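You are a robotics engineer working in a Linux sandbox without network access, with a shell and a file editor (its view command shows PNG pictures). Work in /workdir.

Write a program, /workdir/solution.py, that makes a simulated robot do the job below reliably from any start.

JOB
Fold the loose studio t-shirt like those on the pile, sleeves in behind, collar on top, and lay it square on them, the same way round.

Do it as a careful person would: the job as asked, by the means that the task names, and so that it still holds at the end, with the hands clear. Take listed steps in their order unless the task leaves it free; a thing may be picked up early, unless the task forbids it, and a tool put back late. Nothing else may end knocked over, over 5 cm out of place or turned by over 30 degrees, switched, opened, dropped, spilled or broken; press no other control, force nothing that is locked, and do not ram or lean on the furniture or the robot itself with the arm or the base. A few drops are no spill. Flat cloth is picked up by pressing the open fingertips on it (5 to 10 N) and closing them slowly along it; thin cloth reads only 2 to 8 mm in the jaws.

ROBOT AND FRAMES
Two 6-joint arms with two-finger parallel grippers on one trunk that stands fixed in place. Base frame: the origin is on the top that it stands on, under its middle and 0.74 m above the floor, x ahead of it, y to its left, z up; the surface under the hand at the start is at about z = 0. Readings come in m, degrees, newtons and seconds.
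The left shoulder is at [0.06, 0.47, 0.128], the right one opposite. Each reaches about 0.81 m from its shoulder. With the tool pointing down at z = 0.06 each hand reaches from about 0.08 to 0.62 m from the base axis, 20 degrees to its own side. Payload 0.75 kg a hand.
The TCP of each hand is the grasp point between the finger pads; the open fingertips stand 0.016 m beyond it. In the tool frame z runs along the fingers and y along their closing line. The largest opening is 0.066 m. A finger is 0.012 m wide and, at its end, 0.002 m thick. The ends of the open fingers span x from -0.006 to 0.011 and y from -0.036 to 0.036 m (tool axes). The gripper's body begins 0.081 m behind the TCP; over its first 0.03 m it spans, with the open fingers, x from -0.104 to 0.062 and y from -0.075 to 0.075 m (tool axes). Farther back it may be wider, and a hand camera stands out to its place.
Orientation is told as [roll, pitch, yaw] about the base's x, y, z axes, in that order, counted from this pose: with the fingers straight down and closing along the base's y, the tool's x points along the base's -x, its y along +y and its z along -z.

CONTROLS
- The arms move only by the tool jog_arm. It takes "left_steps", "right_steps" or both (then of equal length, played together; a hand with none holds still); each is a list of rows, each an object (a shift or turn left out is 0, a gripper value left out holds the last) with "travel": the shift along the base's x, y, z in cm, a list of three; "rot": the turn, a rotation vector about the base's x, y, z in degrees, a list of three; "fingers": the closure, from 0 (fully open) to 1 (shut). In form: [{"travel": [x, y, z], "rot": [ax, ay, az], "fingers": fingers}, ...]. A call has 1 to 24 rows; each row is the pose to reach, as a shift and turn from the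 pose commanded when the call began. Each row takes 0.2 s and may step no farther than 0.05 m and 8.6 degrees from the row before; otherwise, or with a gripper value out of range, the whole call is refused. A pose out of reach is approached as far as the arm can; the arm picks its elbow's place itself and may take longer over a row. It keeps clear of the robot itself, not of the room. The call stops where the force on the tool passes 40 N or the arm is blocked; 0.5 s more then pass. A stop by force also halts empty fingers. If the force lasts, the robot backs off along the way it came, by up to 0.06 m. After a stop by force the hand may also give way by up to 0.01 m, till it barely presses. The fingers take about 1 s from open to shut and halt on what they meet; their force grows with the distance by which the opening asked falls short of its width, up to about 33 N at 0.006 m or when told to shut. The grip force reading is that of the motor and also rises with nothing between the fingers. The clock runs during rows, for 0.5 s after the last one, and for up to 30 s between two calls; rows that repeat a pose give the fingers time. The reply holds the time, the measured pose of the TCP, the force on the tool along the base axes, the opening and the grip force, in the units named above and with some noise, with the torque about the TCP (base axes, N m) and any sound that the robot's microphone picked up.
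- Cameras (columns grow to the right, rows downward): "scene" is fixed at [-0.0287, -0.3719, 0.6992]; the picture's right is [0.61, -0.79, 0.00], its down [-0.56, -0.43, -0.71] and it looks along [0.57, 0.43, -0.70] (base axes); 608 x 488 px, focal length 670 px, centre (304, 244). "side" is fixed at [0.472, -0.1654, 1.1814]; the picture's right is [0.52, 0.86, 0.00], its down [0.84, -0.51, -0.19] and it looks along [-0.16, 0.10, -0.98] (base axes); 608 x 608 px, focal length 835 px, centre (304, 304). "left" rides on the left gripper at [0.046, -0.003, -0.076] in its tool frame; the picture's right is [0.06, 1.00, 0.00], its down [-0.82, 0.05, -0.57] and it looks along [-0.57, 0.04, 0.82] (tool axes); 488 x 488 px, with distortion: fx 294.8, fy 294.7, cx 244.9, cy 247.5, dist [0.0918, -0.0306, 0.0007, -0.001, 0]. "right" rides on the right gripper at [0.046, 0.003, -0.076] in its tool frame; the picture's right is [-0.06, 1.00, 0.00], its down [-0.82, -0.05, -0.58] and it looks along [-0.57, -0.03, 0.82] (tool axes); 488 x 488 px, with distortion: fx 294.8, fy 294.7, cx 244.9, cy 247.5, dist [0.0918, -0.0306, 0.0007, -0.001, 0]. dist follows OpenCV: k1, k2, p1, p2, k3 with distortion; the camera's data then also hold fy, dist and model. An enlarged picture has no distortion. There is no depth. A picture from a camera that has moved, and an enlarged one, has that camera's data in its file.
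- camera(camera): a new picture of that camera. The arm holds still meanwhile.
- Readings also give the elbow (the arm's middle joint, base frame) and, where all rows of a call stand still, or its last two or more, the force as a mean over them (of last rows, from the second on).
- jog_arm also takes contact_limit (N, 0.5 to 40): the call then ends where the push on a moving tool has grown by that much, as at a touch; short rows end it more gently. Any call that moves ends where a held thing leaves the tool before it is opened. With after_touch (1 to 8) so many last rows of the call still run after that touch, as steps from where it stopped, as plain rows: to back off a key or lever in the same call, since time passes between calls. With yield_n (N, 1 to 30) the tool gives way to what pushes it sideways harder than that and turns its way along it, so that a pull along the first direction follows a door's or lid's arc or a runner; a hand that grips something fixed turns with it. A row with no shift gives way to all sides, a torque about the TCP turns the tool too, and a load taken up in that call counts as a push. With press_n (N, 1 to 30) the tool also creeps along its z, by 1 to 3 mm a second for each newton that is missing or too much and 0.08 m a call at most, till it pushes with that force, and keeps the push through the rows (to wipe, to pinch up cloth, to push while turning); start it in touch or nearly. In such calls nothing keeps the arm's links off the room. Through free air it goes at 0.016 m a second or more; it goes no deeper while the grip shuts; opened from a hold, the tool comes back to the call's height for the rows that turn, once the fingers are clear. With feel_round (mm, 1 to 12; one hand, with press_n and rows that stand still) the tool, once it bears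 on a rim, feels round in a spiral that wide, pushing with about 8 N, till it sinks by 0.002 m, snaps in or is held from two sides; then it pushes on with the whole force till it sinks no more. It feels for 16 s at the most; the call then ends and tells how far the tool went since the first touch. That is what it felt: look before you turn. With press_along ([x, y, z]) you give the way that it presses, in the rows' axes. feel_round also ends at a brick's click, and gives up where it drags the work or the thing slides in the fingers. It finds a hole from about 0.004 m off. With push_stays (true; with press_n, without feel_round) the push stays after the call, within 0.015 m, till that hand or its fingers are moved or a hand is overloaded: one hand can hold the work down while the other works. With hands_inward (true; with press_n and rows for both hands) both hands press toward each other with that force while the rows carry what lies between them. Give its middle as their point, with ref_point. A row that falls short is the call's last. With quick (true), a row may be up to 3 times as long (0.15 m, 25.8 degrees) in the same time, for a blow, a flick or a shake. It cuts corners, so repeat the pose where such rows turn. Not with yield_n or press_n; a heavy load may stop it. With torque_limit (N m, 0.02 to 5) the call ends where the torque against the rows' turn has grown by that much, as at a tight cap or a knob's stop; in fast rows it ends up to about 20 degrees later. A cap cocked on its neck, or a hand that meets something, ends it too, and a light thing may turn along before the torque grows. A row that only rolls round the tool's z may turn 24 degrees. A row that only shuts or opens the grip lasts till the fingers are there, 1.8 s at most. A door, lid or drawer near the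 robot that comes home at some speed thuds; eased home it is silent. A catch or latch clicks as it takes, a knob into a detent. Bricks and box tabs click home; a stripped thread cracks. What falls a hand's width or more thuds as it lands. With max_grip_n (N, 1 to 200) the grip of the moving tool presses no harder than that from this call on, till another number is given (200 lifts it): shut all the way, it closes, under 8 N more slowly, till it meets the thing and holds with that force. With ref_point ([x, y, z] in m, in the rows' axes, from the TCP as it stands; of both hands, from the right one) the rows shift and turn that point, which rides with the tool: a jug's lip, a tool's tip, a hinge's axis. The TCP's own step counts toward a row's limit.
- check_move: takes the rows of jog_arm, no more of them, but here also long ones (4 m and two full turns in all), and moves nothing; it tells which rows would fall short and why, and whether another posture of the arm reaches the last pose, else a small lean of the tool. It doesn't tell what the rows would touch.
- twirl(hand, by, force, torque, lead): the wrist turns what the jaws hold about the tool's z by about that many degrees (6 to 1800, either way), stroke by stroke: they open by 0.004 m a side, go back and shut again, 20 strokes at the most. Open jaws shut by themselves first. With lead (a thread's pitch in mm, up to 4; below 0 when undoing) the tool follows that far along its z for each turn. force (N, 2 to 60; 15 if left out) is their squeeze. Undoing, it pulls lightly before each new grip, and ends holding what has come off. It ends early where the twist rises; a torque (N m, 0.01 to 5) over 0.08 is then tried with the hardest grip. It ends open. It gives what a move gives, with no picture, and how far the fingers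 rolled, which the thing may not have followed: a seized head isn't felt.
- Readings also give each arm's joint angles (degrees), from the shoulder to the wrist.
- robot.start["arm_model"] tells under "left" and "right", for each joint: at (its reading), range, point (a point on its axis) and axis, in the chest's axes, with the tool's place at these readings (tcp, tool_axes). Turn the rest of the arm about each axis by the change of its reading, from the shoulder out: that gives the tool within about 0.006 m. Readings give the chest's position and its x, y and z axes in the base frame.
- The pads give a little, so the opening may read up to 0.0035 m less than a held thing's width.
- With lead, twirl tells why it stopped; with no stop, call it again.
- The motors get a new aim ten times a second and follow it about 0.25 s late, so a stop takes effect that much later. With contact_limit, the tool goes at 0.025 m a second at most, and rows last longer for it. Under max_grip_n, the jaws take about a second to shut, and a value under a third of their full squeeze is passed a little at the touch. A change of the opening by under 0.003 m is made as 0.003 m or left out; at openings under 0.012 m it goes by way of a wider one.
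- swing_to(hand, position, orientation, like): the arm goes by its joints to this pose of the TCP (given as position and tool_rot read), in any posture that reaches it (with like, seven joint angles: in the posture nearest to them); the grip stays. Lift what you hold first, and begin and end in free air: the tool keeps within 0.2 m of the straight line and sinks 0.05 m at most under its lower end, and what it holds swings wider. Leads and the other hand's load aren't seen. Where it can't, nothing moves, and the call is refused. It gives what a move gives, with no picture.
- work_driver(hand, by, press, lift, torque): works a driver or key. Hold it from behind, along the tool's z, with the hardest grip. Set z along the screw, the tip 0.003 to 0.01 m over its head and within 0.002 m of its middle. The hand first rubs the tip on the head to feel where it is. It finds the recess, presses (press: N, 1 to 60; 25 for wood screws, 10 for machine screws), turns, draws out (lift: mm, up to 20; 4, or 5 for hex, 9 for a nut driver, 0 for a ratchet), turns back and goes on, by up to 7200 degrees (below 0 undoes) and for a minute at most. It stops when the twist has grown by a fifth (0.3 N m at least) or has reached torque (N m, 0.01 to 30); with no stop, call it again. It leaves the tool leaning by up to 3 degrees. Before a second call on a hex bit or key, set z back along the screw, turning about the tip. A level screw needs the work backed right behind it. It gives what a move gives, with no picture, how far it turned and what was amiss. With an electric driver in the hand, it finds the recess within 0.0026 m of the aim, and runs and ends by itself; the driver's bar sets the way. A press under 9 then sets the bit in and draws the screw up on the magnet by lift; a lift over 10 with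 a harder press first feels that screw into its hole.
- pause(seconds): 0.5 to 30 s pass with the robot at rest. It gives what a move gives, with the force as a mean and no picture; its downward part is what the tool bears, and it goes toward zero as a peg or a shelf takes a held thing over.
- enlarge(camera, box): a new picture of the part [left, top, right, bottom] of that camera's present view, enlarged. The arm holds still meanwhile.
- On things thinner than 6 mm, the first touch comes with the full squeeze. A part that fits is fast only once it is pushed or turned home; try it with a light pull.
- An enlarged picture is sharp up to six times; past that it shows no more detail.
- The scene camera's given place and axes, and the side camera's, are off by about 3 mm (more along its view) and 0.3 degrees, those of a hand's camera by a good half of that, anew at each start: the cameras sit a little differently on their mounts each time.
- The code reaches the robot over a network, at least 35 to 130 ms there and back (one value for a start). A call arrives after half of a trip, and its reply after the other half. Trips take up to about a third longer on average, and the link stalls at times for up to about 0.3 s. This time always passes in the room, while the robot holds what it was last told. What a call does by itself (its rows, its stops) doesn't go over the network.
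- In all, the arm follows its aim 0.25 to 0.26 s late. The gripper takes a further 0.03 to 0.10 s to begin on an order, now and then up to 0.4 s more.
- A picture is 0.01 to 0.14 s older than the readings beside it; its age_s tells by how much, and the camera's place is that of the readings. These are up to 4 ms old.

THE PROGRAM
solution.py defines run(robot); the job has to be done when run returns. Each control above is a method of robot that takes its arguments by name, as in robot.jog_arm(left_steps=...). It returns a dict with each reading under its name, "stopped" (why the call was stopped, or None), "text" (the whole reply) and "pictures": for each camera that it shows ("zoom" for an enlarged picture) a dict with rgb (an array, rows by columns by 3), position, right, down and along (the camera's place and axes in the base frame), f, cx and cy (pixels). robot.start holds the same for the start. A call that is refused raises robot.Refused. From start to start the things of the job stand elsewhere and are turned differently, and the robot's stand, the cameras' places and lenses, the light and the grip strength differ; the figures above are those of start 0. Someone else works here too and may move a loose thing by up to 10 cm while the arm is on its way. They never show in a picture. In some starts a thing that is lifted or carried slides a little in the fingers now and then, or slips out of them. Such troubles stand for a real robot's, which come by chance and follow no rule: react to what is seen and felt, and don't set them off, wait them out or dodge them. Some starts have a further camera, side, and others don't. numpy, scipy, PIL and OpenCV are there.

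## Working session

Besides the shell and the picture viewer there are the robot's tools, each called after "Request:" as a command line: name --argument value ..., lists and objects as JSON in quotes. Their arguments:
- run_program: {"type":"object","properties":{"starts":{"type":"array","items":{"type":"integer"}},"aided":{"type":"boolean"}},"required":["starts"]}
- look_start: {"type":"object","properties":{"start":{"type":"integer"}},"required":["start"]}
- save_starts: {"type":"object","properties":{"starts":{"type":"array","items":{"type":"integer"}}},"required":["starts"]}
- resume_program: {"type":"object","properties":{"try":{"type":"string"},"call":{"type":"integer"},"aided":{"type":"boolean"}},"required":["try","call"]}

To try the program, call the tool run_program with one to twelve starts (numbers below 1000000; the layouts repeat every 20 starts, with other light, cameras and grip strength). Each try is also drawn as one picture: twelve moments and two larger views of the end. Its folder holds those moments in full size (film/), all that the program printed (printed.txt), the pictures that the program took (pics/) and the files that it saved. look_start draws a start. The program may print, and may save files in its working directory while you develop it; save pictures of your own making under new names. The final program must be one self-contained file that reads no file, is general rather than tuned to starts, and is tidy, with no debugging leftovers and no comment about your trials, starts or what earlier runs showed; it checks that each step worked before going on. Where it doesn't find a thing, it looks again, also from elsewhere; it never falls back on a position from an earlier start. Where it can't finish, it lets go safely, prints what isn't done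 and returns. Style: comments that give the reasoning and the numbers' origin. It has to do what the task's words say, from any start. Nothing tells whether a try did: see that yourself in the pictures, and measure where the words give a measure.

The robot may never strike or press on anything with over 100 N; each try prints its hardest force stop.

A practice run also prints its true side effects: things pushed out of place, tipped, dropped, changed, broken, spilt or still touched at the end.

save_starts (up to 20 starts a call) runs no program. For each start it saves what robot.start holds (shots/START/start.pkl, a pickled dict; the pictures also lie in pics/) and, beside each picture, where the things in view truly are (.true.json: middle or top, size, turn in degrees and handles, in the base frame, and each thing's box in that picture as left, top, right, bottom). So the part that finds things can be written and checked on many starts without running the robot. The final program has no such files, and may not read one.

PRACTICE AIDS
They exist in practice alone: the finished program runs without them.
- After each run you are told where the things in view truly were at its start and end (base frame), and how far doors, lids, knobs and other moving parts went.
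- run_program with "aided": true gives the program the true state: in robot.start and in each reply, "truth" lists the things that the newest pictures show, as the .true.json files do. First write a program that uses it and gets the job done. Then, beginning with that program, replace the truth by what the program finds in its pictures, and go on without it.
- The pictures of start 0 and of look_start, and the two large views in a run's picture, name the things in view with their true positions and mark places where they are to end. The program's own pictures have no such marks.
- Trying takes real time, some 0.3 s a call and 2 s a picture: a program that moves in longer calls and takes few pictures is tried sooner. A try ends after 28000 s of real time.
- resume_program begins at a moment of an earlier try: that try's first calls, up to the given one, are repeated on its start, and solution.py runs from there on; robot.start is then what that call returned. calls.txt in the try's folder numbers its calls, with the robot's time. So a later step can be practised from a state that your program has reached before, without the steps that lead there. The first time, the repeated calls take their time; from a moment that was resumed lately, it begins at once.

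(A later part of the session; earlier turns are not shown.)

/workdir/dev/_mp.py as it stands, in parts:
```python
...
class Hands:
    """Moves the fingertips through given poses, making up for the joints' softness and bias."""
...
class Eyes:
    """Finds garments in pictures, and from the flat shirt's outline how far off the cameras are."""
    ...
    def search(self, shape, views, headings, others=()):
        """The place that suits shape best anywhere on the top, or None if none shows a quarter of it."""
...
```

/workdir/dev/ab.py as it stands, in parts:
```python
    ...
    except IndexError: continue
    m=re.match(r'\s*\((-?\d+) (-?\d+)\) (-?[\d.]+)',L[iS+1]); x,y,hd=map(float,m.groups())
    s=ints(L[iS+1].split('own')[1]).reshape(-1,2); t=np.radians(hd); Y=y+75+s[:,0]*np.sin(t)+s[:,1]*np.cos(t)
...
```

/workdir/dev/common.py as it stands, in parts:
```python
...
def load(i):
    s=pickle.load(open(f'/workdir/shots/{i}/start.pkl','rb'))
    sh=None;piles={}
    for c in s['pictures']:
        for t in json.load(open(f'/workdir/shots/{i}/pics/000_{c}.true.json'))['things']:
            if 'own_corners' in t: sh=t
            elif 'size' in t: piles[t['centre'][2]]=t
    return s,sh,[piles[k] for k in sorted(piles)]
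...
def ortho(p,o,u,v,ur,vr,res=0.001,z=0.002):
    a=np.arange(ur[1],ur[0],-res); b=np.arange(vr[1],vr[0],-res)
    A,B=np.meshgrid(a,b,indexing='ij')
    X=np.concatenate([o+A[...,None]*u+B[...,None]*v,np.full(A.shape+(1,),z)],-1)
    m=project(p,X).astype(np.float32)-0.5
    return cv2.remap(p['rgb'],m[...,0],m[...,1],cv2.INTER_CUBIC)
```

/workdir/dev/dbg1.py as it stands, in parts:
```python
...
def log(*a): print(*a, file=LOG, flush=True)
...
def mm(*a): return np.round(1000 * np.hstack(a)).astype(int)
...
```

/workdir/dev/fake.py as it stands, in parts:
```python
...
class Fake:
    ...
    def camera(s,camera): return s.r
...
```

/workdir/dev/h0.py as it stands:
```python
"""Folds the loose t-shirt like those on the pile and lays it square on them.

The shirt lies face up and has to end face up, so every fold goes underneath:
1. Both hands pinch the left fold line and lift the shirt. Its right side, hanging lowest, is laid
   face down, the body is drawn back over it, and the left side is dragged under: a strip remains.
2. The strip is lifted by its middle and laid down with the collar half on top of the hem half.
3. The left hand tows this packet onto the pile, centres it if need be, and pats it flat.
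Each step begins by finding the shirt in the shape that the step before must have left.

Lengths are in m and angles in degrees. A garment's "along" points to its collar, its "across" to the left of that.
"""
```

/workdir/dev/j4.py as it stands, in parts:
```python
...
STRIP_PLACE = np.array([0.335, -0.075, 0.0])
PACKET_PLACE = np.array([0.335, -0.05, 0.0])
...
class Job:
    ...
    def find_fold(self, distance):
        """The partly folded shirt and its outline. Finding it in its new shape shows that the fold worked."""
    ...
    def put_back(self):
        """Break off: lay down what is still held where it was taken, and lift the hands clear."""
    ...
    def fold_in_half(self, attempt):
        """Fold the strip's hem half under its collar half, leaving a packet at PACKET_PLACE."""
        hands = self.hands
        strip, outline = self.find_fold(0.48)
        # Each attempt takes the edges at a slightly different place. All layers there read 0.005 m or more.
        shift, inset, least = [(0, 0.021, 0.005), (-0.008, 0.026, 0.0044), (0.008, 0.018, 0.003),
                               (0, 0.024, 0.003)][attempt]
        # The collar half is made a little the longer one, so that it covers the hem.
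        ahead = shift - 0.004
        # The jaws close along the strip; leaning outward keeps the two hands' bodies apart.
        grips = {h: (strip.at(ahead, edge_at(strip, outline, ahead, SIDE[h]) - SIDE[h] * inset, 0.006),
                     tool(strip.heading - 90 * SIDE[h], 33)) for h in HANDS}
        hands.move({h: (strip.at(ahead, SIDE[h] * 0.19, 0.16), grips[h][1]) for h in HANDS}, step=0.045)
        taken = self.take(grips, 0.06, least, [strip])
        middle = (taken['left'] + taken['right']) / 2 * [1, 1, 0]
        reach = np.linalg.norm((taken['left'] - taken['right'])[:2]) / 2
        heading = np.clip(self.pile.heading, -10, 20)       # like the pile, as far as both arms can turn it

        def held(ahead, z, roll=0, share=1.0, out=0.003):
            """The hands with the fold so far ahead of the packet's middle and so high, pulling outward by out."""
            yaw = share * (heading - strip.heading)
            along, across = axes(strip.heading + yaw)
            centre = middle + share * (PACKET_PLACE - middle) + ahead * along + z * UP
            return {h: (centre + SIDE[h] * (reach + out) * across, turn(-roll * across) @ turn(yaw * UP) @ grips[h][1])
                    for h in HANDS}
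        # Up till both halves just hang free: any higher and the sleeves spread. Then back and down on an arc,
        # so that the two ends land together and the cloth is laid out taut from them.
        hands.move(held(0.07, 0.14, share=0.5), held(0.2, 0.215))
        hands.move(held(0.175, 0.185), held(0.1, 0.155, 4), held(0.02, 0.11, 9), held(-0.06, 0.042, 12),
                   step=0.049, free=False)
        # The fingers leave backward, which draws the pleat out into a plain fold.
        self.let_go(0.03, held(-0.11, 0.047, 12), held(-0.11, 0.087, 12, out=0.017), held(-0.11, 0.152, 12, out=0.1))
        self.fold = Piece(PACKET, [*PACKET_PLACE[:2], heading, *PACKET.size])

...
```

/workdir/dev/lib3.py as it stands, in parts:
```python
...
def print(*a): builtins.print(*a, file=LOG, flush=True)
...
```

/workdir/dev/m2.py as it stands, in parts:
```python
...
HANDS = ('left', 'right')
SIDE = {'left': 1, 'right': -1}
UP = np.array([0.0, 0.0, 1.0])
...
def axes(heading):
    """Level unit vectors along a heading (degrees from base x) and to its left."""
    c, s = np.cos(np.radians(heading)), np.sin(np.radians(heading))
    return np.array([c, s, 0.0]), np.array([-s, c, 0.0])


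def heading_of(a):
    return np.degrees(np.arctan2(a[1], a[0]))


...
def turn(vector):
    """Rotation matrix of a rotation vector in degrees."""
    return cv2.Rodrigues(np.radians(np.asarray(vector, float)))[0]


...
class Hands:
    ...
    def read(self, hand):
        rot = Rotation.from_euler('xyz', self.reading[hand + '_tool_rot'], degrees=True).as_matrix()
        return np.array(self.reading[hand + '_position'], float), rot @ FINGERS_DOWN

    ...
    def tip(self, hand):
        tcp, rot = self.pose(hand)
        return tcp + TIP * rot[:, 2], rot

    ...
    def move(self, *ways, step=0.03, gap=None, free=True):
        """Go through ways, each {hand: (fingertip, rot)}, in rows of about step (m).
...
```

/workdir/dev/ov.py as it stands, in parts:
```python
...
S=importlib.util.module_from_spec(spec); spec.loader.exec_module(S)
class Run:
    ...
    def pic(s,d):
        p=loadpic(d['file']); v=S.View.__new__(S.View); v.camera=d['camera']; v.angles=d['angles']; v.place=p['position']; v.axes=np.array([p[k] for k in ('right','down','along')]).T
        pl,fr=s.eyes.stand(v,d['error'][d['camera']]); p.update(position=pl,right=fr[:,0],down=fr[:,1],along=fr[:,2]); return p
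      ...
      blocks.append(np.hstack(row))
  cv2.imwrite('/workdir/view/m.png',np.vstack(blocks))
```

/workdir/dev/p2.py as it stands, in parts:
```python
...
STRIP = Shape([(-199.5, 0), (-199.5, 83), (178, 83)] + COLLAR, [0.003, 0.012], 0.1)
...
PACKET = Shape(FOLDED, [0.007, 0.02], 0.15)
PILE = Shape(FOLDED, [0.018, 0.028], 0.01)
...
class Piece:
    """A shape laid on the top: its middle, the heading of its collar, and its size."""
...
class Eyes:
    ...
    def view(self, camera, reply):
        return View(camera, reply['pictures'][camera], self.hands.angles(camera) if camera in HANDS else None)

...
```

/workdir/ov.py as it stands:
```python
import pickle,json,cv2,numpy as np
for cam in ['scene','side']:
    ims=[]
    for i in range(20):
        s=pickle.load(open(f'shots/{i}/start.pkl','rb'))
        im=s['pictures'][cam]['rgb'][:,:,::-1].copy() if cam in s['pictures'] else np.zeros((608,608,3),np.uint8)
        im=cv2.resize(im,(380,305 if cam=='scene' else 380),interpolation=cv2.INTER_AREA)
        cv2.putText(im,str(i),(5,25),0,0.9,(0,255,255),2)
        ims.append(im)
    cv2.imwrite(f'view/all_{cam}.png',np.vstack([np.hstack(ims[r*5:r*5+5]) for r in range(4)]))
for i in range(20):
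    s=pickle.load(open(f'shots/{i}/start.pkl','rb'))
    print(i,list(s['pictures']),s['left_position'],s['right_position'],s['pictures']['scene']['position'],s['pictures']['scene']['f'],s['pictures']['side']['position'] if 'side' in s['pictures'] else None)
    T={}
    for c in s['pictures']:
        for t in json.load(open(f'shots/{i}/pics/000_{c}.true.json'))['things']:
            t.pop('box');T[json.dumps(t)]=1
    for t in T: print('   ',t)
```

```bash
cd /workdir/dev; python3 - <<'E'
s=open('j4.py').read()
a=s.index("        heading = np.clip(self.pile.heading, -10, 20)"); b=s.index("        # The fingers leave backward")
s=s[:a]+'''        heading = X.get('heading', np.clip(self.pile.heading, -10, 20))
        place = PACKET_PLACE + [0, X.get('y', 0), 0]

        def held(ahead, z, roll=0, share=1.0, out=0.003, side=0, tilt=0):
            yaw = share * (heading - strip.heading)
            along, across = axes(strip.heading + yaw)
            centre = middle + share * (place - middle) + ahead * along + z * UP + side * across
            return {h: (centre + SIDE[h] * (reach + out) * across + SIDE[h] * tilt * UP, turn(-roll * across) @ turn(yaw * UP) @ grips[h][1])
                    for h in HANDS}
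        up = [held(*p) for p in X.get('up', [(0.07, 0.14, 0, 0.5), (0.2, 0.215)])]
        down = [held(*p) for p in X.get('down', [(0.175, 0.185), (0.1, 0.155, 4), (0.02, 0.11, 9), (-0.06, 0.042, 12)])]
        if X.get('peek'):
            peek(self, 'pinched')
            for w in up + down: hands.move(w, free=w is not down[-1]); peek(self, 'way')
        else:
            hands.move(*up); peek(self, 'top')
            hands.move(*down, step=0.049, free=False)
'''+s[b:]
s=s.replace("self.fold = Piece(PACKET, [*PACKET_PLACE[:2]","self.fold = Piece(PACKET, [*place[:2]")
s=s.replace("- SIDE[h] * inset, 0.006)","- SIDE[h] * (inset + X.get('in' + h[0], 0)), 0.006)")
s+='''

X = {}
def peek(job, tag):
    r = job.hands.robot.camera(camera='scene'); job.eyes.view('scene', r)
    T = [t for t in r['truth'] if 'own_corners' in t]
    if T:
        l, g = job.hands.tip('left')[0], job.hands.tip('right')[0]; o = (l + g) / 2 * [1, 1, 0]; F = np.array([*axes(heading_of(l - g) - 90), UP])
        c = (np.array(T[0]['own_corners'] + [T[0]['neck']]) - o) @ F.T
        log('PEEK', tag, 'z', mm(l[2]), 'neck', mm(c[4]), 'Rtip', mm(c[2]), 'Ltip', mm(c[3]), 'hemL', mm(c[0]), 'hemR', mm(c[1]))
'''
open('j5.py','w').write(s)
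E
cat > rs.py <<'E'
# rs.py RUN START 'dict(...)' : build a solution that goes on from the strip of that try
import sys,re,pickle,subprocess
from common import *
run,st,var=sys.argv[1:4]; d=f'/workdir/runs/{run}_start{st}'
D=pickle.load(open(d+'/dump.pkl','rb')); e=[x for x in D if x['tag']=='strip'][0]
L=open(d+'/log.txt').read().split('\n'); m=re.match(r'pile \((-?\d+) (-?\d+)\) (-?[\d.]+)',[l for l in L if l.startswith('pile')][0]); x,y,h=map(float,m.groups())
s0=load(int(st)%20)[0]; base={k:s0[k] for k in ('arm_model','chest position')}
calls=[l.split() for l in open(d+'/calls.txt') if l[0].isdigit()]
n=[int(c[0]) for c in calls if c[-1]=='jog_arm' and abs(float(c[1])-e['clock'])<0.15][0]
open('x5.py','w').write(f'''

X.update({var})
def run(robot):
    import traceback
    class R:
        start = {{**{base!r}, **robot.start, 'pictures': dict.fromkeys({list(e['error'])!r})}}
        def __getattr__(self, k): return getattr(robot, k)
    try:
        log('K', {st}, X)
        j = Job(R()); j.eyes.error = {{k: np.array(v) for k, v in { {k:v.tolist() for k,v in e['error'].items()} !r}.items()}}
        j.hands.bias = {{h: j.eyes.error[h][6:] for h in HANDS}}
        j.pile = Piece(PILE, [{x/1000}, {y/1000}, {h}, *PILE.size]); j.fold = Piece(STRIP, [*STRIP_PLACE[:2], 0, *STRIP.size])
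        j.fold_in_half(0); j.find_fold(0.4)
    except Exception: print('CRASH', traceback.format_exc()[-400:])
''')
subprocess.run('./mk.sh h0.py m2.py p2.py j5.py dbg1.py x5.py >/dev/null',shell=True); print('call',n)
E
for s in 1621 1508 1502; do python3 rs.py 040 $s 'dict(peek=1)'; done; python3 rs.py 040 1622 'dict(peek=1)'
```

```text
call 31
call 31
call 31
call 31
```

Request:
resume_program --try "040_start1622" --call 31 --aided true

```text
start 1622: the program ran to its end; ended at 96 s after 39 calls; force stops 0; side effects: none; picture: runs/041_start1622/film.png
truly, at the start (base frame, m): blue studio t-shirt middle [0.302, -0.11, 0.002], its own corners (two of the hem, then the upper outer ends) [[0.106, 0.053, 0.002], [0.088, -0.248, 0.002], [0.388, -0.346, 0.003], [0.417, 0.113, 0.003]], the middle of its top edge [0.482, -0.121, 0.002], 100% lying open; folded blue t-shirt middle [0.308, 0.332, 0.03], turned -111.0 degrees; folded blue t-shirt middle [0.307, 0.323, 0.01], turned -113.0 degrees
truly, at the end (base frame, m): blue studio t-shirt middle [0.332, -0.047, 0.014], its own corners (two of the hem, then the upper outer ends) [[0.414, -0.037, 0.016], [0.396, -0.095, 0.009], [0.389, -0.055, 0.006], [0.39, -0.082, 0.015]], the middle of its top edge [0.437, -0.053, 0.004], 29% lying open; folded blue t-shirt middle [0.308, 0.332, 0.03], turned -111.0 degrees; folded blue t-shirt middle [0.307, 0.323, 0.01], turned -113.0 degrees
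S 387 157
pinch 0.0067 0.0063
P 189 186
```

```bash
cd /workdir/runs; d=$(ls -d 041*); echo $d; grep -h "PEEK\|^S \|^P \|   (" $d/log.txt | sed 's/box.*own/own/'
```

```text
041_start1622
S 387 157
    (331 -66) -1.5 L 387 W 157 top 25 own [-195   15][-190  -10][93 50][109 -60] neck [182   3]
PEEK pinched z [37] neck [158  12   2] Rtip [71 55  1] Ltip [ 90 -52  18] hemL [-160   22    2] hemR [-155  -14    1]
PEEK way z [142] neck [83 19  2] Rtip [-20  23  10] Ltip [ 34 -46  34] hemL [-80  21   2] hemR [-79 -13   2]
PEEK way z [214] neck [ 9 21 47] Rtip [-8  9 75] Ltip [ 10 -37  95] hemL [-22  16  45] hemR [-27 -22  51]
PEEK way z [184] neck [ 7 22 14] Rtip [-9  7 42] Ltip [  7 -37  61] hemL [-26  16  14] hemR [-30 -24  19]
PEEK way z [155] neck [64 21  2] Rtip [ 0 11 16] Ltip [  8 -22  20] hemL [28 29  4] hemR [  8 -28   4]
PEEK way z [112] neck [123  20   2] Rtip [63  6  5] Ltip [ 74 -22  11] hemL [94 30  9] hemR [ 80 -31   6]
PEEK way z [40] neck [160  14   5] Rtip [113   4   6] Ltip [119 -23  16] hemL [134  26  16] hemR [127 -34   9]
P 189 186
    (344 -42) -12.4 L 189 W 186 top 42 own [67 20][ 62 -40][47 -3][ 53 -29] neck [93 10]
```

```bash
cd /workdir/dev; python3 rs.py 040 1622 'dict(inr=0.02)'
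```

```text
call 31
```

Request:
resume_program --try "040_start1622" --call 31 --aided true

```text
start 1622: the program ran to its end; ended at 84 s after 29 calls; force stops 0; side effects: none; picture: runs/042_start1622/film.png
truly, at the start (base frame, m): blue studio t-shirt middle [0.302, -0.11, 0.002], its own corners (two of the hem, then the upper outer ends) [[0.106, 0.053, 0.002], [0.088, -0.248, 0.002], [0.388, -0.346, 0.003], [0.417, 0.113, 0.003]], the middle of its top edge [0.482, -0.121, 0.002], 100% lying open; folded blue t-shirt middle [0.308, 0.332, 0.03], turned -111.0 degrees; folded blue t-shirt middle [0.307, 0.323, 0.01], turned -113.0 degrees
truly, at the end (base frame, m): blue studio t-shirt middle [0.333, -0.052, 0.013], its own corners (two of the hem, then the upper outer ends) [[0.419, -0.048, 0.01], [0.401, -0.089, 0.013], [0.39, -0.055, 0.014], [0.383, -0.092, 0.018]], the middle of its top edge [0.438, -0.056, 0.002], 29% lying open; folded blue t-shirt middle [0.308, 0.332, 0.03], turned -111.0 degrees; folded blue t-shirt middle [0.307, 0.323, 0.01], turned -113.0 degrees
S 387 157
pinch 0.0069 0.0067
P 190 182
```

```bash
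cd /workdir/dev; python3 rs.py 040 1622 'dict(heading=15)'
```

```text
call 31
```

Request:
resume_program --try "040_start1622" --call 31 --aided true

```text
start 1622: the program ran to its end; ended at 81 s after 29 calls; force stops 0; side effects: none; picture: runs/043_start1622/film.png
truly, at the start (base frame, m): blue studio t-shirt middle [0.302, -0.11, 0.002], its own corners (two of the hem, then the upper outer ends) [[0.106, 0.053, 0.002], [0.088, -0.248, 0.002], [0.388, -0.346, 0.003], [0.417, 0.113, 0.003]], the middle of its top edge [0.482, -0.121, 0.002], 100% lying open; folded blue t-shirt middle [0.308, 0.332, 0.03], turned -111.0 degrees; folded blue t-shirt middle [0.307, 0.323, 0.01], turned -113.0 degrees
truly, at the end (base frame, m): blue studio t-shirt middle [0.332, -0.046, 0.013], its own corners (two of the hem, then the upper outer ends) [[0.409, 0.0, 0.005], [0.411, -0.052, 0.012], [0.384, -0.02, 0.006], [0.384, -0.074, 0.025]], the middle of its top edge [0.43, -0.006, 0.002], 29% lying open; folded blue t-shirt middle [0.308, 0.332, 0.03], turned -111.0 degrees; folded blue t-shirt middle [0.307, 0.323, 0.01], turned -113.0 degrees
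S 387 157
pinch 0.0069 0.0059
P 191 178
```

```bash
cd /workdir/dev; python3 rs.py 040 1622 'dict(up=[(0.03,0.08,0,0.3,0.003,0,-0.012),(0.07,0.14,0,0.5,0.003,0,-0.015),(0.2,0.215,0,1,0.003,0,-0.015)],down=[(0.175,0.185,0,1,0.003,0,-0.008),(0.1,0.155,4),(0.02,0.11,9),(-0.06,0.042,12)])'
```

```text
call 31
```

Request:
resume_program --try "040_start1622" --call 31 --aided true

```text
start 1622: the program ran to its end; ended at 65 s after 15 calls; force stops 0; side effects: smock is still touched; picture: runs/044_start1622/film.png
truly, at the start (base frame, m): blue studio t-shirt middle [0.302, -0.11, 0.002], its own corners (two of the hem, then the upper outer ends) [[0.106, 0.053, 0.002], [0.088, -0.248, 0.002], [0.388, -0.346, 0.003], [0.417, 0.113, 0.003]], the middle of its top edge [0.482, -0.121, 0.002], 100% lying open; folded blue t-shirt middle [0.308, 0.332, 0.03], turned -111.0 degrees; folded blue t-shirt middle [0.307, 0.323, 0.01], turned -113.0 degrees
truly, at the end (base frame, m): blue studio t-shirt middle [0.332, -0.068, 0.008], its own corners (two of the hem, then the upper outer ends) [[0.161, -0.037, 0.002], [0.164, -0.079, 0.001], [0.403, -0.02, 0.001], [0.414, -0.129, 0.017]], the middle of its top edge [0.485, -0.068, 0.002], 43% lying open; folded blue t-shirt middle [0.307, 0.323, 0.01], turned -113.0 degrees; folded blue t-shirt middle [0.308, 0.332, 0.03], turned -111.0 degrees
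S 387 157
pinch 0.0067 0.0048
CRASH Traceback (most recent call last):
  File "solution.py", line 1018, in run
    j.fold_in_half(0); j.find_fold(0.4)
    ~~~~~~~~~~~~~~^^^
  File "solution.py", line 821, in fold_in_half
    taken = self.take(grips, 0.06, least, [strip])
  File "solution.py", line 706, in take
    raise Again('the pinch was too thin')
<run_path>.Again: the pinch was too thin
```

```bash
cd /workdir/dev; python3 rs.py 040 1622 'dict(up=[(0.07,0.085,0,0.3),(0.16,0.125,0,0.6),(0.23,0.17),(0.2,0.215)])'
```

```text
call 31
```

Request:
resume_program --try "040_start1622" --call 31 --aided true

```text
start 1622: the program ran to its end; ended at 85 s after 29 calls; force stops 0; side effects: none; picture: runs/045_start1622/film.png
truly, at the start (base frame, m): blue studio t-shirt middle [0.302, -0.11, 0.002], its own corners (two of the hem, then the upper outer ends) [[0.106, 0.053, 0.002], [0.088, -0.248, 0.002], [0.388, -0.346, 0.003], [0.417, 0.113, 0.003]], the middle of its top edge [0.482, -0.121, 0.002], 100% lying open; folded blue t-shirt middle [0.308, 0.332, 0.03], turned -111.0 degrees; folded blue t-shirt middle [0.307, 0.323, 0.01], turned -113.0 degrees
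truly, at the end (base frame, m): blue studio t-shirt middle [0.33, -0.049, 0.013], its own corners (two of the hem, then the upper outer ends) [[0.419, -0.032, 0.009], [0.394, -0.1, 0.007], [0.382, -0.039, 0.007], [0.375, -0.094, 0.021]], the middle of its top edge [0.438, -0.053, 0.002], 29% lying open; folded blue t-shirt middle [0.308, 0.332, 0.03], turned -111.0 degrees; folded blue t-shirt middle [0.307, 0.323, 0.01], turned -113.0 degrees
S 387 157
pinch 0.0076 0.0063
P 195 180
```

```bash
cd /workdir/dev; cat > rr.py <<'E'
# rr.py first last : results of resumed half folds, and their picture
import sys,re,glob
from ov import *
ints=lambda s:np.array(re.findall(r'-?\d+',s),int); ims=[]; n=300
for k in range(int(sys.argv[1]),int(sys.argv[2])+1):
  for d in sorted(glob.glob(f'/workdir/runs/{k:03d}_start*')):
    L=open(d+'/log.txt').read().split('\n'); P=[i for i,l in enumerate(L) if l.startswith('P ')]
    if not P: print(k,'none'); continue
    p=ints(L[P[0]+1].split('own')[1]); pk=[l for l in L if l.startswith('PEEK top')]; t=ints(pk[0])[1:].reshape(-1,3) if pk else np.zeros((5,3),int)
    print(k,d[-4:],L[P[0]],[l for l in L if l.startswith('pinch')][-1][6:],'top R,L',t[1,1]-t[0,1],t[2,1]-t[0,1],'| R,L',p[5]-p[9],p[7]-p[9],'hem',p[8]-p[0],p[1],p[8]-p[2],p[3],'neck',p[9],re.search(r'top \d+',L[P[0]+1])[0],L[0][7:50])
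    D=pickle.load(open(d+'/dump.pkl','rb')); e=[x for x in D if x['camera']=='right' and x['tag']=='packet'][0]
    f=sorted(glob.glob(d+'/pics/*right.png'),key=lambda f:int(os.path.basename(f).split('_')[0]))[-1]
    R=Run.__new__(Run); 
    class Q: start=load(int(d.split('start')[1])%20)[0]
    R.hands=S.Hands(Q); R.eyes=S.Eyes(Q,R.hands); e['file']=f; pic=R.pic(e)
    x,y,h=map(float,re.match(r'\s*\((-?\d+) (-?\d+)\) (-?[\d.]+)',L[P[0]+1]).groups()); u=np.array([np.cos(np.radians(h)),np.sin(np.radians(h))])
    im=ortho(pic,np.array([x,y])/1000,u,np.array([-u[1],u[0]]),(-.15,.15),(-.15,.15),0.3/n,0.02)[:n,:n,::-1].copy(); im=np.clip(im*(215/np.percentile(im,90)),0,255).astype(np.uint8)
    cv2.rectangle(im,(60,50),(240,250),(0,200,0),1); cv2.putText(im,f'{k} {d[-4:]}',(4,16),0,0.5,(0,0,255),1); ims.append(im)
per=min(6,len(ims))
while len(ims)%per: ims.append(ims[0]*0)
cv2.imwrite('/workdir/view/m.png',np.vstack([np.hstack(ims[i:i+per]) for i in range(0,len(ims),per)]))
E
python3 rr.py 41 45
```

```text
41 1622 P 189 186 0.0067 0.0063 top R,L 0 0 | R,L -13 -39 hem 26 20 31 -40 neck 10 top 42 {'peek': 1}
42 1622 P 190 182 0.0069 0.0067 top R,L -9 -52 | R,L -9 -46 hem 20 15 30 -29 neck 11 top 37 {'inr': 0.02}
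43 1622 P 191 178 0.0069 0.0059 top R,L -3 -63 | R,L -2 -55 hem 19 23 30 -28 neck 12 top 36 {'heading': 15}
44 none
45 1622 P 195 180 0.0076 0.0063 top R,L -3 -67 | R,L 3 -52 hem 22 28 33 -43 neck 11 top 42 {'up': [(0.07, 0.085, 0, 0.3), (0.16, 0.125
```

View /workdir/view/m.png

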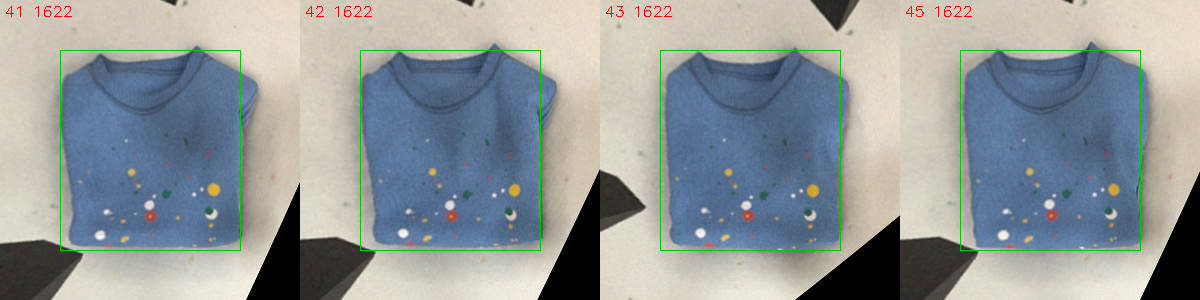

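```bash
cd /workdir/dev; python3 - <<'E'
s=open('rs.py').read()
s=s.replace("        j.fold_in_half(0); j.find_fold(0.4)","""        for a in range(3):
            try: j.fold_in_half(a); break
            except Again: j.put_back()
        j.find_fold(0.4)""")
open('rs.py','w').write(s)
E
python3 rs.py 040 1622 'dict(up=[(0.08,0.07,0,0.3),(0.17,0.10,0,0.6),(0.25,0.135),(0.24,0.19),(0.2,0.215)])'
```

```text
call 31
```

Request:
resume_program --try "040_start1622" --call 31 --aided true

```text
start 1622: the program ran to its end; ended at 87 s after 29 calls; force stops 0; side effects: none; picture: runs/046_start1622/film.png
truly, at the start (base frame, m): blue studio t-shirt middle [0.302, -0.11, 0.002], its own corners (two of the hem, then the upper outer ends) [[0.106, 0.053, 0.002], [0.088, -0.248, 0.002], [0.388, -0.346, 0.003], [0.417, 0.113, 0.003]], the middle of its top edge [0.482, -0.121, 0.002], 100% lying open; folded blue t-shirt middle [0.308, 0.332, 0.03], turned -111.0 degrees; folded blue t-shirt middle [0.307, 0.323, 0.01], turned -113.0 degrees
truly, at the end (base frame, m): blue studio t-shirt middle [0.33, -0.045, 0.013], its own corners (two of the hem, then the upper outer ends) [[0.414, -0.035, 0.004], [0.394, -0.094, 0.009], [0.382, -0.038, 0.008], [0.379, -0.087, 0.021]], the middle of its top edge [0.436, -0.055, 0.002], 30% lying open; folded blue t-shirt middle [0.308, 0.332, 0.03], turned -111.0 degrees; folded blue t-shirt middle [0.307, 0.323, 0.01], turned -113.0 degrees
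S 386 157
pinch 0.0065 0.0067
P 195 184
```

```bash
cd /workdir/dev; python3 rs.py 040 1622 'dict(up=[(0.07,0.085,0,0.3,0.003,0,-0.01),(0.16,0.125,0,0.6,0.003,0,-0.015),(0.23,0.17,0,1,0.003,0,-0.015),(0.2,0.215,0,1,0.003,0,-0.01)])'
```

```text
call 31
```

Request:
resume_program --try "040_start1622" --call 31 --aided true

```text
start 1622: the program ran to its end; ended at 79 s after 29 calls; force stops 0; side effects: none; picture: runs/047_start1622/film.png
truly, at the start (base frame, m): blue studio t-shirt middle [0.302, -0.11, 0.002], its own corners (two of the hem, then the upper outer ends) [[0.106, 0.053, 0.002], [0.088, -0.248, 0.002], [0.388, -0.346, 0.003], [0.417, 0.113, 0.003]], the middle of its top edge [0.482, -0.121, 0.002], 100% lying open; folded blue t-shirt middle [0.308, 0.332, 0.03], turned -111.0 degrees; folded blue t-shirt middle [0.307, 0.323, 0.01], turned -113.0 degrees
truly, at the end (base frame, m): blue studio t-shirt middle [0.326, -0.046, 0.013], its own corners (two of the hem, then the upper outer ends) [[0.408, -0.038, 0.013], [0.388, -0.108, 0.004], [0.382, -0.036, 0.007], [0.371, -0.089, 0.016]], the middle of its top edge [0.433, -0.051, 0.002], 29% lying open; folded blue t-shirt middle [0.308, 0.332, 0.03], turned -111.0 degrees; folded blue t-shirt middle [0.307, 0.323, 0.01], turned -113.0 degrees
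S 387 157
pinch 0.0063 0.0055
P 194 183
```

```bash
cd /workdir/dev; python3 rs.py 040 1622 'dict(up=[(0.07,0.085,0,0.3,0.003,0.02),(0.16,0.125,0,0.6,0.003,0.05),(0.23,0.17,0,1,0.003,0.06),(0.2,0.215,0,1,0.003,0.01)])'
```

```text
call 31
```

Request:
resume_program --try "040_start1622" --call 31 --aided true

```text
start 1622: the program ran to its end; ended at 86 s after 29 calls; force stops 0; side effects: none; picture: runs/048_start1622/film.png
truly, at the start (base frame, m): blue studio t-shirt middle [0.302, -0.11, 0.002], its own corners (two of the hem, then the upper outer ends) [[0.106, 0.053, 0.002], [0.088, -0.248, 0.002], [0.388, -0.346, 0.003], [0.417, 0.113, 0.003]], the middle of its top edge [0.482, -0.121, 0.002], 100% lying open; folded blue t-shirt middle [0.308, 0.332, 0.03], turned -111.0 degrees; folded blue t-shirt middle [0.307, 0.323, 0.01], turned -113.0 degrees
truly, at the end (base frame, m): blue studio t-shirt middle [0.33, -0.046, 0.013], its own corners (two of the hem, then the upper outer ends) [[0.412, -0.037, 0.005], [0.392, -0.094, 0.008], [0.386, -0.046, 0.006], [0.384, -0.086, 0.014]], the middle of its top edge [0.437, -0.051, 0.002], 31% lying open; folded blue t-shirt middle [0.308, 0.332, 0.03], turned -111.0 degrees; folded blue t-shirt middle [0.307, 0.323, 0.01], turned -113.0 degrees
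S 387 157
pinch 0.0071 0.0061
P 197 186
```

```bash
cd /workdir/dev; python3 rs.py 040 1622 'dict(up=[(0.07,0.085,0,0.3,0.003,-0.015),(0.16,0.125,0,0.6,0.003,-0.04),(0.23,0.17,0,1,0.003,-0.03),(0.2,0.215)])'
```

```text
call 31
```

Request:
resume_program --try "040_start1622" --call 31 --aided true

```text
start 1622: the program ran to its end; ended at 85 s after 29 calls; force stops 0; side effects: none; picture: runs/049_start1622/film.png
truly, at the start (base frame, m): blue studio t-shirt middle [0.302, -0.11, 0.002], its own corners (two of the hem, then the upper outer ends) [[0.106, 0.053, 0.002], [0.088, -0.248, 0.002], [0.388, -0.346, 0.003], [0.417, 0.113, 0.003]], the middle of its top edge [0.482, -0.121, 0.002], 100% lying open; folded blue t-shirt middle [0.308, 0.332, 0.03], turned -111.0 degrees; folded blue t-shirt middle [0.307, 0.323, 0.01], turned -113.0 degrees
truly, at the end (base frame, m): blue studio t-shirt middle [0.334, -0.043, 0.012], its own corners (two of the hem, then the upper outer ends) [[0.423, -0.029, 0.006], [0.404, -0.108, 0.008], [0.399, -0.056, 0.007], [0.375, -0.086, 0.014]], the middle of its top edge [0.439, -0.038, 0.002], 30% lying open; folded blue t-shirt middle [0.308, 0.332, 0.03], turned -111.0 degrees; folded blue t-shirt middle [0.307, 0.323, 0.01], turned -113.0 degrees
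S 386 157
pinch 0.0067 0.0071
P 194 182
```

```bash
cd /workdir/dev; python3 rr.py 46 49
```

```text
46 1622 P 195 184 0.0065 0.0067 top R,L 3 -60 | R,L 6 -43 hem 26 22 33 -40 neck 7 top 40 {'up': [(0.08, 0.07, 0, 0.3), (0.17, 0.1, 0
47 1622 P 194 183 0.0063 0.0055 top R,L 27 -52 | R,L 3 -51 hem 27 21 31 -52 neck 14 top 41 {'up': [(0.07, 0.085, 0, 0.3, 0.003, 0, -0.
48 1622 P 197 186 0.0071 0.0061 top R,L -16 -66 | R,L -6 -46 hem 28 19 35 -41 neck 11 top 40 {'up': [(0.07, 0.085, 0, 0.3, 0.003, 0.02),
49 1622 P 194 182 0.0067 0.0071 top R,L -4 -60 | R,L -24 -58 hem 17 22 23 -59 neck 16 top 38 {'up': [(0.07, 0.085, 0, 0.3, 0.003, -0.015
```

View /workdir/view/m.png

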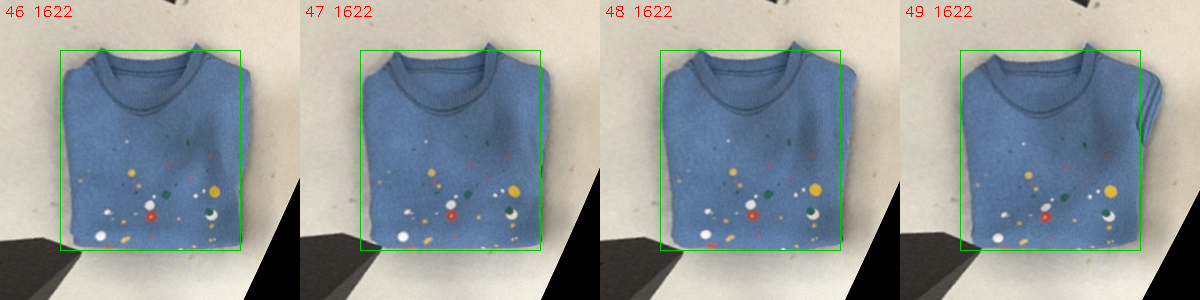

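```bash
cd /workdir/dev; grep -h "PEEK top" ../runs/04[5-9]_*/log.txt; python3 rs.py 040 1622 'dict(up=[(0.07,0.085,0,0.3,0.003,0,-0.005),(0.16,0.125,0,0.6,0.003,0,-0.01),(0.23,0.17,0,1,0.003,0,-0.01),(0.2,0.215,0,1,0.003,0,-0.01)],down=[(0.175,0.185,0,1,0.003,0,-0.01),(0.1,0.155,4,1,0.003,0,-0.01),(0.02,0.11,9,1,0.003,0,-0.007),(-0.06,0.042,12)])'
```

```text
PEEK top z [209] neck [37 22 38] Rtip [10 19 75] Ltip [ 22 -45  93] hemL [ 1 14 37] hemR [-16 -34  40]
PEEK top z [210] neck [ 5 19 35] Rtip [-15  22  78] Ltip [ -4 -41  90] hemL [-35  16  42] hemR [-40 -33  47]
PEEK top z [200] neck [28 -4 39] Rtip [-1 23 87] Ltip [ 13 -56  97] hemL [-29   2  35] hemR [-27 -48  53]
PEEK top z [213] neck [20 25 40] Rtip [-2  9 70] Ltip [ 12 -41  93] hemL [-14  20  41] hemR [-26 -32  44]
PEEK top z [211] neck [34  9 44] Rtip [-3  5 78] Ltip [ 14 -51 102] hemL [-15  10  42] hemR [-19 -39  52]
call 31
```

Request:
resume_program --try "040_start1622" --call 31 --aided true

```text
start 1622: the program ran to its end; ended at 89 s after 29 calls; force stops 0; side effects: none; picture: runs/050_start1622/film.png
truly, at the start (base frame, m): blue studio t-shirt middle [0.302, -0.11, 0.002], its own corners (two of the hem, then the upper outer ends) [[0.106, 0.053, 0.002], [0.088, -0.248, 0.002], [0.388, -0.346, 0.003], [0.417, 0.113, 0.003]], the middle of its top edge [0.482, -0.121, 0.002], 100% lying open; folded blue t-shirt middle [0.308, 0.332, 0.03], turned -111.0 degrees; folded blue t-shirt middle [0.307, 0.323, 0.01], turned -113.0 degrees
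truly, at the end (base frame, m): blue studio t-shirt middle [0.332, -0.043, 0.014], its own corners (two of the hem, then the upper outer ends) [[0.426, -0.023, 0.009], [0.394, -0.097, 0.009], [0.38, -0.028, 0.007], [0.391, -0.076, 0.009]], the middle of its top edge [0.438, -0.043, 0.003], 30% lying open; folded blue t-shirt middle [0.308, 0.332, 0.03], turned -111.0 degrees; folded blue t-shirt middle [0.307, 0.323, 0.01], turned -113.0 degrees
S 386 157
pinch 0.0067 0.0055
P 192 186
```

```bash
cd /workdir/dev; python3 rs.py 040 1622 'dict(up=[(0.07,0.085,0,0.3,0.003,0.005),(0.16,0.125,0,0.6,0.003,0.015),(0.23,0.17,0,1,0.003,0.025),(0.2,0.215,0,1,0.003,0.025)],down=[(0.175,0.185,0,1,0.003,0.025),(0.1,0.155,4,1,0.003,0.005),(0.02,0.11,9),(-0.06,0.042,12)])'
```

```text
call 31
```

Request:
resume_program --try "040_start1622" --call 31 --aided true

```text
start 1622: the program ran to its end; ended at 80 s after 29 calls; force stops 0; side effects: none; picture: runs/051_start1622/film.png
truly, at the start (base frame, m): blue studio t-shirt middle [0.302, -0.11, 0.002], its own corners (two of the hem, then the upper outer ends) [[0.106, 0.053, 0.002], [0.088, -0.248, 0.002], [0.388, -0.346, 0.003], [0.417, 0.113, 0.003]], the middle of its top edge [0.482, -0.121, 0.002], 100% lying open; folded blue t-shirt middle [0.308, 0.332, 0.03], turned -111.0 degrees; folded blue t-shirt middle [0.307, 0.323, 0.01], turned -113.0 degrees
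truly, at the end (base frame, m): blue studio t-shirt middle [0.328, -0.044, 0.014], its own corners (two of the hem, then the upper outer ends) [[0.414, -0.03, 0.005], [0.395, -0.087, 0.009], [0.381, -0.036, 0.007], [0.377, -0.084, 0.022]], the middle of its top edge [0.434, -0.049, 0.002], 29% lying open; folded blue t-shirt middle [0.308, 0.332, 0.03], turned -111.0 degrees; folded blue t-shirt middle [0.307, 0.323, 0.01], turned -113.0 degrees
S 387 157
pinch 0.0067 0.0059
P 192 183
```

```bash
cd /workdir/dev; python3 rs.py 040 1621 'dict(up=[(0.07,0.085,0,0.3),(0.16,0.125,0,0.6),(0.23,0.17),(0.2,0.215)])'
```

```text
call 31
```

Request:
resume_program --try "040_start1621" --call 31 --aided true

```text
start 1621: the program ran to its end; ended at 111 s after 46 calls; force stops 0; side effects: none; picture: runs/052_start1621/film.png
truly, at the start (base frame, m): blue studio t-shirt middle [0.427, -0.1, 0.002], its own corners (two of the hem, then the upper outer ends) [[0.212, 0.036, 0.002], [0.233, -0.264, 0.003], [0.544, -0.322, 0.003], [0.512, 0.137, 0.003]], the middle of its top edge [0.607, -0.087, 0.002], 100% lying open; folded blue t-shirt middle [0.249, 0.219, 0.03], turned -107.0 degrees; folded blue t-shirt middle [0.249, 0.21, 0.01], turned -110.0 degrees
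truly, at the end (base frame, m): blue studio t-shirt middle [0.33, -0.047, 0.014], its own corners (two of the hem, then the upper outer ends) [[0.409, -0.029, 0.002], [0.375, -0.11, 0.003], [0.39, -0.027, 0.01], [0.375, -0.093, 0.018]], the middle of its top edge [0.445, -0.053, 0.002], 30% lying open; folded blue t-shirt middle [0.249, 0.219, 0.03], turned -107.0 degrees; folded blue t-shirt middle [0.249, 0.21, 0.01], turned -110.0 degrees
S 383 151
pinch 0.0078 0.0048
S 368 150
pinch 0.0065 0.007
P 206 175
```

```bash
cd /workdir/dev; python3 rs.py 040 1508 'dict(up=[(0.07,0.085,0,0.3),(0.16,0.125,0,0.6),(0.23,0.17),(0.2,0.215)])'
```

```text
call 31
```

Request:
resume_program --try "040_start1508" --call 31 --aided true

```text
start 1508: the program ran to its end; ended at 85 s after 29 calls; force stops 0; side effects: none; picture: runs/053_start1508/film.png
truly, at the start (base frame, m): blue studio t-shirt middle [0.369, -0.095, 0.002], its own corners (two of the hem, then the upper outer ends) [[0.148, 0.03, 0.002], [0.183, -0.269, 0.002], [0.496, -0.312, 0.003], [0.442, 0.145, 0.003]], the middle of its top edge [0.548, -0.074, 0.002], 100% lying open; folded blue t-shirt middle [0.274, 0.321, 0.03], turned -95.0 degrees; folded blue t-shirt middle [0.279, 0.314, 0.01], turned -97.0 degrees
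truly, at the end (base frame, m): blue studio t-shirt middle [0.333, -0.051, 0.013], its own corners (two of the hem, then the upper outer ends) [[0.43, -0.013, 0.007], [0.415, -0.083, 0.007], [0.401, -0.056, 0.009], [0.371, -0.1, 0.021]], the middle of its top edge [0.435, -0.042, 0.008], 29% lying open; folded blue t-shirt middle [0.274, 0.321, 0.03], turned -95.0 degrees; folded blue t-shirt middle [0.279, 0.314, 0.01], turned -97.0 degrees
S 389 152
pinch 0.0063 0.0069
P 191 174
```

```bash
cd /workdir/dev; python3 rr.py 50 53
```

```text
50 1622 P 192 186 0.0067 0.0055 top R,L 6 -59 | R,L 4 -41 hem 15 33 32 -46 neck 15 top 41 {'up': [(0.07, 0.085, 0, 0.3, 0.003, 0, -0.
51 1622 P 192 183 0.0067 0.0059 top R,L -3 -67 | R,L 3 -45 hem 23 23 31 -37 neck 8 top 42 {'up': [(0.07, 0.085, 0, 0.3, 0.003, 0.005)
52 1621 P 206 175 0.0065 0.007 top R,L 11 -59 | R,L 17 -51 hem 40 30 60 -56 neck 12 top 41 {'up': [(0.07, 0.085, 0, 0.3), (0.16, 0.125
53 1508 P 191 174 0.0063 0.0069 top R,L -5 -60 | R,L -15 -60 hem 7 44 19 -26 neck 15 top 36 {'up': [(0.07, 0.085, 0, 0.3), (0.16, 0.125
```

View /workdir/view/m.png

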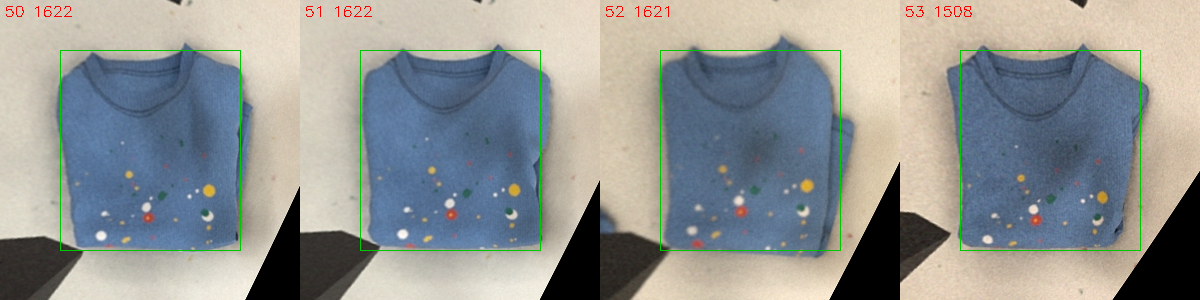

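```bash
cd /workdir/dev; cat > sk.py <<'E'
import re,sys,glob,numpy as np
ints=lambda s:np.array(re.findall(r'-?\d+',s),int)
A=[]
for run in sys.argv[1:]:
  for f in sorted(glob.glob(f'/workdir/runs/{run}_start*/log.txt')):
    L=open(f).read().split('\n'); st=int(f.split('start')[1].split('/')[0])
    try:
        iS=[i for i,l in enumerate(L) if l.startswith('S ')]; iP=[i for i,l in enumerate(L) if l.startswith('P ')][0]
        if len(iS)>1: continue
        iS=iS[0]; ip=[i for i,l in enumerate(L[:iP]) if l.startswith('pinch')][-1]
    except IndexError: continue
    s=ints(L[iS+1].split('own')[1]); p=ints(L[iP+1].split('own')[1]); t=ints(L[ip+1])
    hd=lambda l:float(re.match(r'\s*\((-?\d+) (-?\d+)\) (-?[\d.]+)',l)[3]); w=[1000*float(a) for a in L[ip].split()[1:]]
    A.append([int(run),st,t[0]-t[3],t[1],t[4],t[2],t[5],*w,hd(L[iS+1]),hd(L[iP+1]),s[0]-s[2],s[9],(s[1]+s[3])/2,p[0]-p[2],p[9],p[1],p[3],(p[1]+p[3])/2-p[9],(p[1]+p[3])/2-p[9]-(s[1]+s[3])/2+s[9]])
A=np.array(A); N='run st delta ly ry lz rz wl wr hdS hdP sSkew sNeck sHem pSkew pNeck pHemL pHemR mis dmis'.split()
print(*[n.rjust(5) for n in N],len(A)); print(*['%5.0f'%a for a in A.mean(0)]); print(*['%5.1f'%min(a,99) for a in A.std(0)])
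for j in (-6,-2,-1): print(*['%5.1f'%a for a in np.corrcoef(A.T)[j]],N[j])
o=np.argsort(A[:,-2])
for r in A[np.r_[o[:6],o[-4:]]]: print(*['%5d'%a for a in r])
E
python3 sk.py 026 027 028 031 032 033 036 037 040; python3 sk.py 037 040 | head -6
```

```text
  run    st delta    ly    ry    lz    rz    wl    wr   hdS   hdP sSkew sNeck  sHem pSkew pNeck pHemL pHemR   mis  dmis 107
   32  1036    -0    -3     2     5     3     7     7    -1     1    -2    -2     3     6     2    44   -37     2    -2
  4.5  99.0   1.8   1.3   1.1   2.4   2.4   0.8   0.9   1.1  11.7   5.2   5.9   6.2   9.5   9.2  15.8  13.4  15.8  14.4
 -0.1  -0.2  -0.1  -0.1  -0.0  -0.1  -0.2  -0.0  -0.2  -0.0  -0.2  -0.2   0.4   0.1   1.0   0.6   0.2  -0.3  -0.4  -0.3 pSkew
 -0.2  -0.2   0.0   0.1   0.1   0.2  -0.1  -0.1   0.1   0.3   0.2   0.2  -0.4   0.1  -0.4  -0.8   0.5   0.7   1.0   0.9 mis
 -0.1  -0.1  -0.0   0.1   0.0   0.2  -0.2  -0.1   0.1   0.3   0.3   0.0  -0.1  -0.2  -0.3  -0.6   0.5   0.6   0.9   1.0 dmis
   40  1621    -2    -4     1     3     2     6     5    -3   -15     0    -2     3    15    22    28   -52   -34   -39
   37  1501    -1    -3     2     1     3     5     5    -1   -13     3     4    12    13    20    59   -79   -30   -38
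   40  1508     7    -3     3     4     5     6     6    -3    -2    -8     5     3    14    22    35   -48   -28   -27
   40  1622     0    -4     3     4     4     7     6    -1   -11    -5     3     2     6    13    18   -48   -28   -27
   31  1114     3    -4     3     3     7     8     5    -1     2   -11     2    -2    -4    18    35   -51   -26   -22
   31  1122     0    -3     2     2     1     6     7     0    -7    -6     5    -1    11    14    34   -55   -24   -18
   37  1503     0    -3     3     3     3     6     6    -2   -14    -3    10     9    10     6    75    -7    28    28
   26   392    -2    -2     2     5    -2     6     8    -1    18    -4    -9     1     7    -9    62   -22    29    19
   32  1200     1    -2     2     7     9     7     6     0   -11     1   -16     5   -11   -25    58   -28    40    19
   27   409     0    -4     2     5     5     6     8     0     2    -5   -11     9   -18   -15   106   -31    52    32
  run    st delta    ly    ry    lz    rz    wl    wr   hdS   hdP sSkew sNeck  sHem pSkew pNeck pHemL pHemR   mis  dmis 24
   38  1535     0    -3     3     4     4     7     7    -2    -1    -2     1     4     6     3    42   -38    -2    -5
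  1.5  46.5   2.0   1.5   1.1   1.9   1.9   0.8   0.8   1.1  12.8   4.5   4.9   4.4   7.7  10.8  17.1  14.7  17.8  18.0
  0.0  -0.0  -0.2  -0.1  -0.3  -0.0   0.1   0.3  -0.2  -0.3  -0.4  -0.3   0.5   0.1   1.0   0.8   0.3  -0.5  -0.5  -0.4 pSkew
 -0.1  -0.1  -0.1   0.2   0.3   0.2  -0.1  -0.1   0.2   0.3   0.4   0.4  -0.2  -0.0  -0.5  -0.8   0.4   0.7   1.0   0.9 mis
 -0.2  -0.1  -0.1  -0.0   0.4   0.3  -0.2  -0.1   0.3   0.3   0.5   0.1   0.0  -0.3  -0.4  -0.7   0.5   0.7   0.9   1.0 dmis
```

```bash
cd /workdir/dev; python3 - <<'E'
s=open('j5.py').read()
s=s.replace("        strip, outline = self.find_fold(0.48)\n","        strip, outline = self.find_fold(0.48)\n        strip = Piece(STRIP, strip.values + [0, 0, X.get('skew', 0), 0, 0])\n")
s=s.replace("X.get('up', [(0.07, 0.14, 0, 0.5), (0.2, 0.215)])","X.get('up', [(0.07, 0.085, 0, 0.3), (0.16, 0.125, 0, 0.6), (0.23, 0.17), (0.2, 0.215)])")
s=s.replace("(0, 0.021, 0.005)","(0, 0.021, 0.0045)")
open('j5.py','w').write(s)
E
python3 rs.py 040 1621 'dict(heading=3)'
```

```text
call 31
```

Request:
resume_program --try "040_start1621" --call 31 --aided true

```text
start 1621: the program ran to its end; ended at 84 s after 29 calls; force stops 0; side effects: none; picture: runs/054_start1621/film.png
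truly, at the start (base frame, m): blue studio t-shirt middle [0.427, -0.1, 0.002], its own corners (two of the hem, then the upper outer ends) [[0.212, 0.036, 0.002], [0.233, -0.264, 0.003], [0.544, -0.322, 0.003], [0.512, 0.137, 0.003]], the middle of its top edge [0.607, -0.087, 0.002], 100% lying open; folded blue t-shirt middle [0.249, 0.219, 0.03], turned -107.0 degrees; folded blue t-shirt middle [0.249, 0.21, 0.01], turned -110.0 degrees
truly, at the end (base frame, m): blue studio t-shirt middle [0.335, -0.052, 0.014], its own corners (two of the hem, then the upper outer ends) [[0.427, -0.011, 0.006], [0.412, -0.099, 0.006], [0.386, -0.032, 0.005], [0.394, -0.089, 0.019]], the middle of its top edge [0.441, -0.048, 0.009], 27% lying open; folded blue t-shirt middle [0.249, 0.219, 0.03], turned -107.0 degrees; folded blue t-shirt middle [0.249, 0.21, 0.01], turned -110.0 degrees
S 383 151
pinch 0.0088 0.0066
P 199 167
```

```bash
cd /workdir/dev; python3 rs.py 040 1621 'dict(skew=3)'
```

```text
call 31
```

Request:
resume_program --try "040_start1621" --call 31 --aided true

```text
start 1621: the program ran to its end; ended at 111 s after 46 calls; force stops 0; side effects: none; picture: runs/055_start1621/film.png
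truly, at the start (base frame, m): blue studio t-shirt middle [0.427, -0.1, 0.002], its own corners (two of the hem, then the upper outer ends) [[0.212, 0.036, 0.002], [0.233, -0.264, 0.003], [0.544, -0.322, 0.003], [0.512, 0.137, 0.003]], the middle of its top edge [0.607, -0.087, 0.002], 100% lying open; folded blue t-shirt middle [0.249, 0.219, 0.03], turned -107.0 degrees; folded blue t-shirt middle [0.249, 0.21, 0.01], turned -110.0 degrees
truly, at the end (base frame, m): blue studio t-shirt middle [0.331, -0.046, 0.014], its own corners (two of the hem, then the upper outer ends) [[0.41, -0.019, 0.007], [0.383, -0.104, 0.004], [0.385, -0.035, 0.006], [0.369, -0.096, 0.017]], the middle of its top edge [0.444, -0.056, 0.002], 29% lying open; folded blue t-shirt middle [0.249, 0.219, 0.03], turned -107.0 degrees; folded blue t-shirt middle [0.249, 0.21, 0.01], turned -110.0 degrees
S 383 151
pinch 0.0065 0.0044
S 367 149
pinch 0.007 0.0082
P 203 169
```

```bash
cd /workdir/dev; python3 rs.py 040 1621 'dict()'
```

```text
call 31
```

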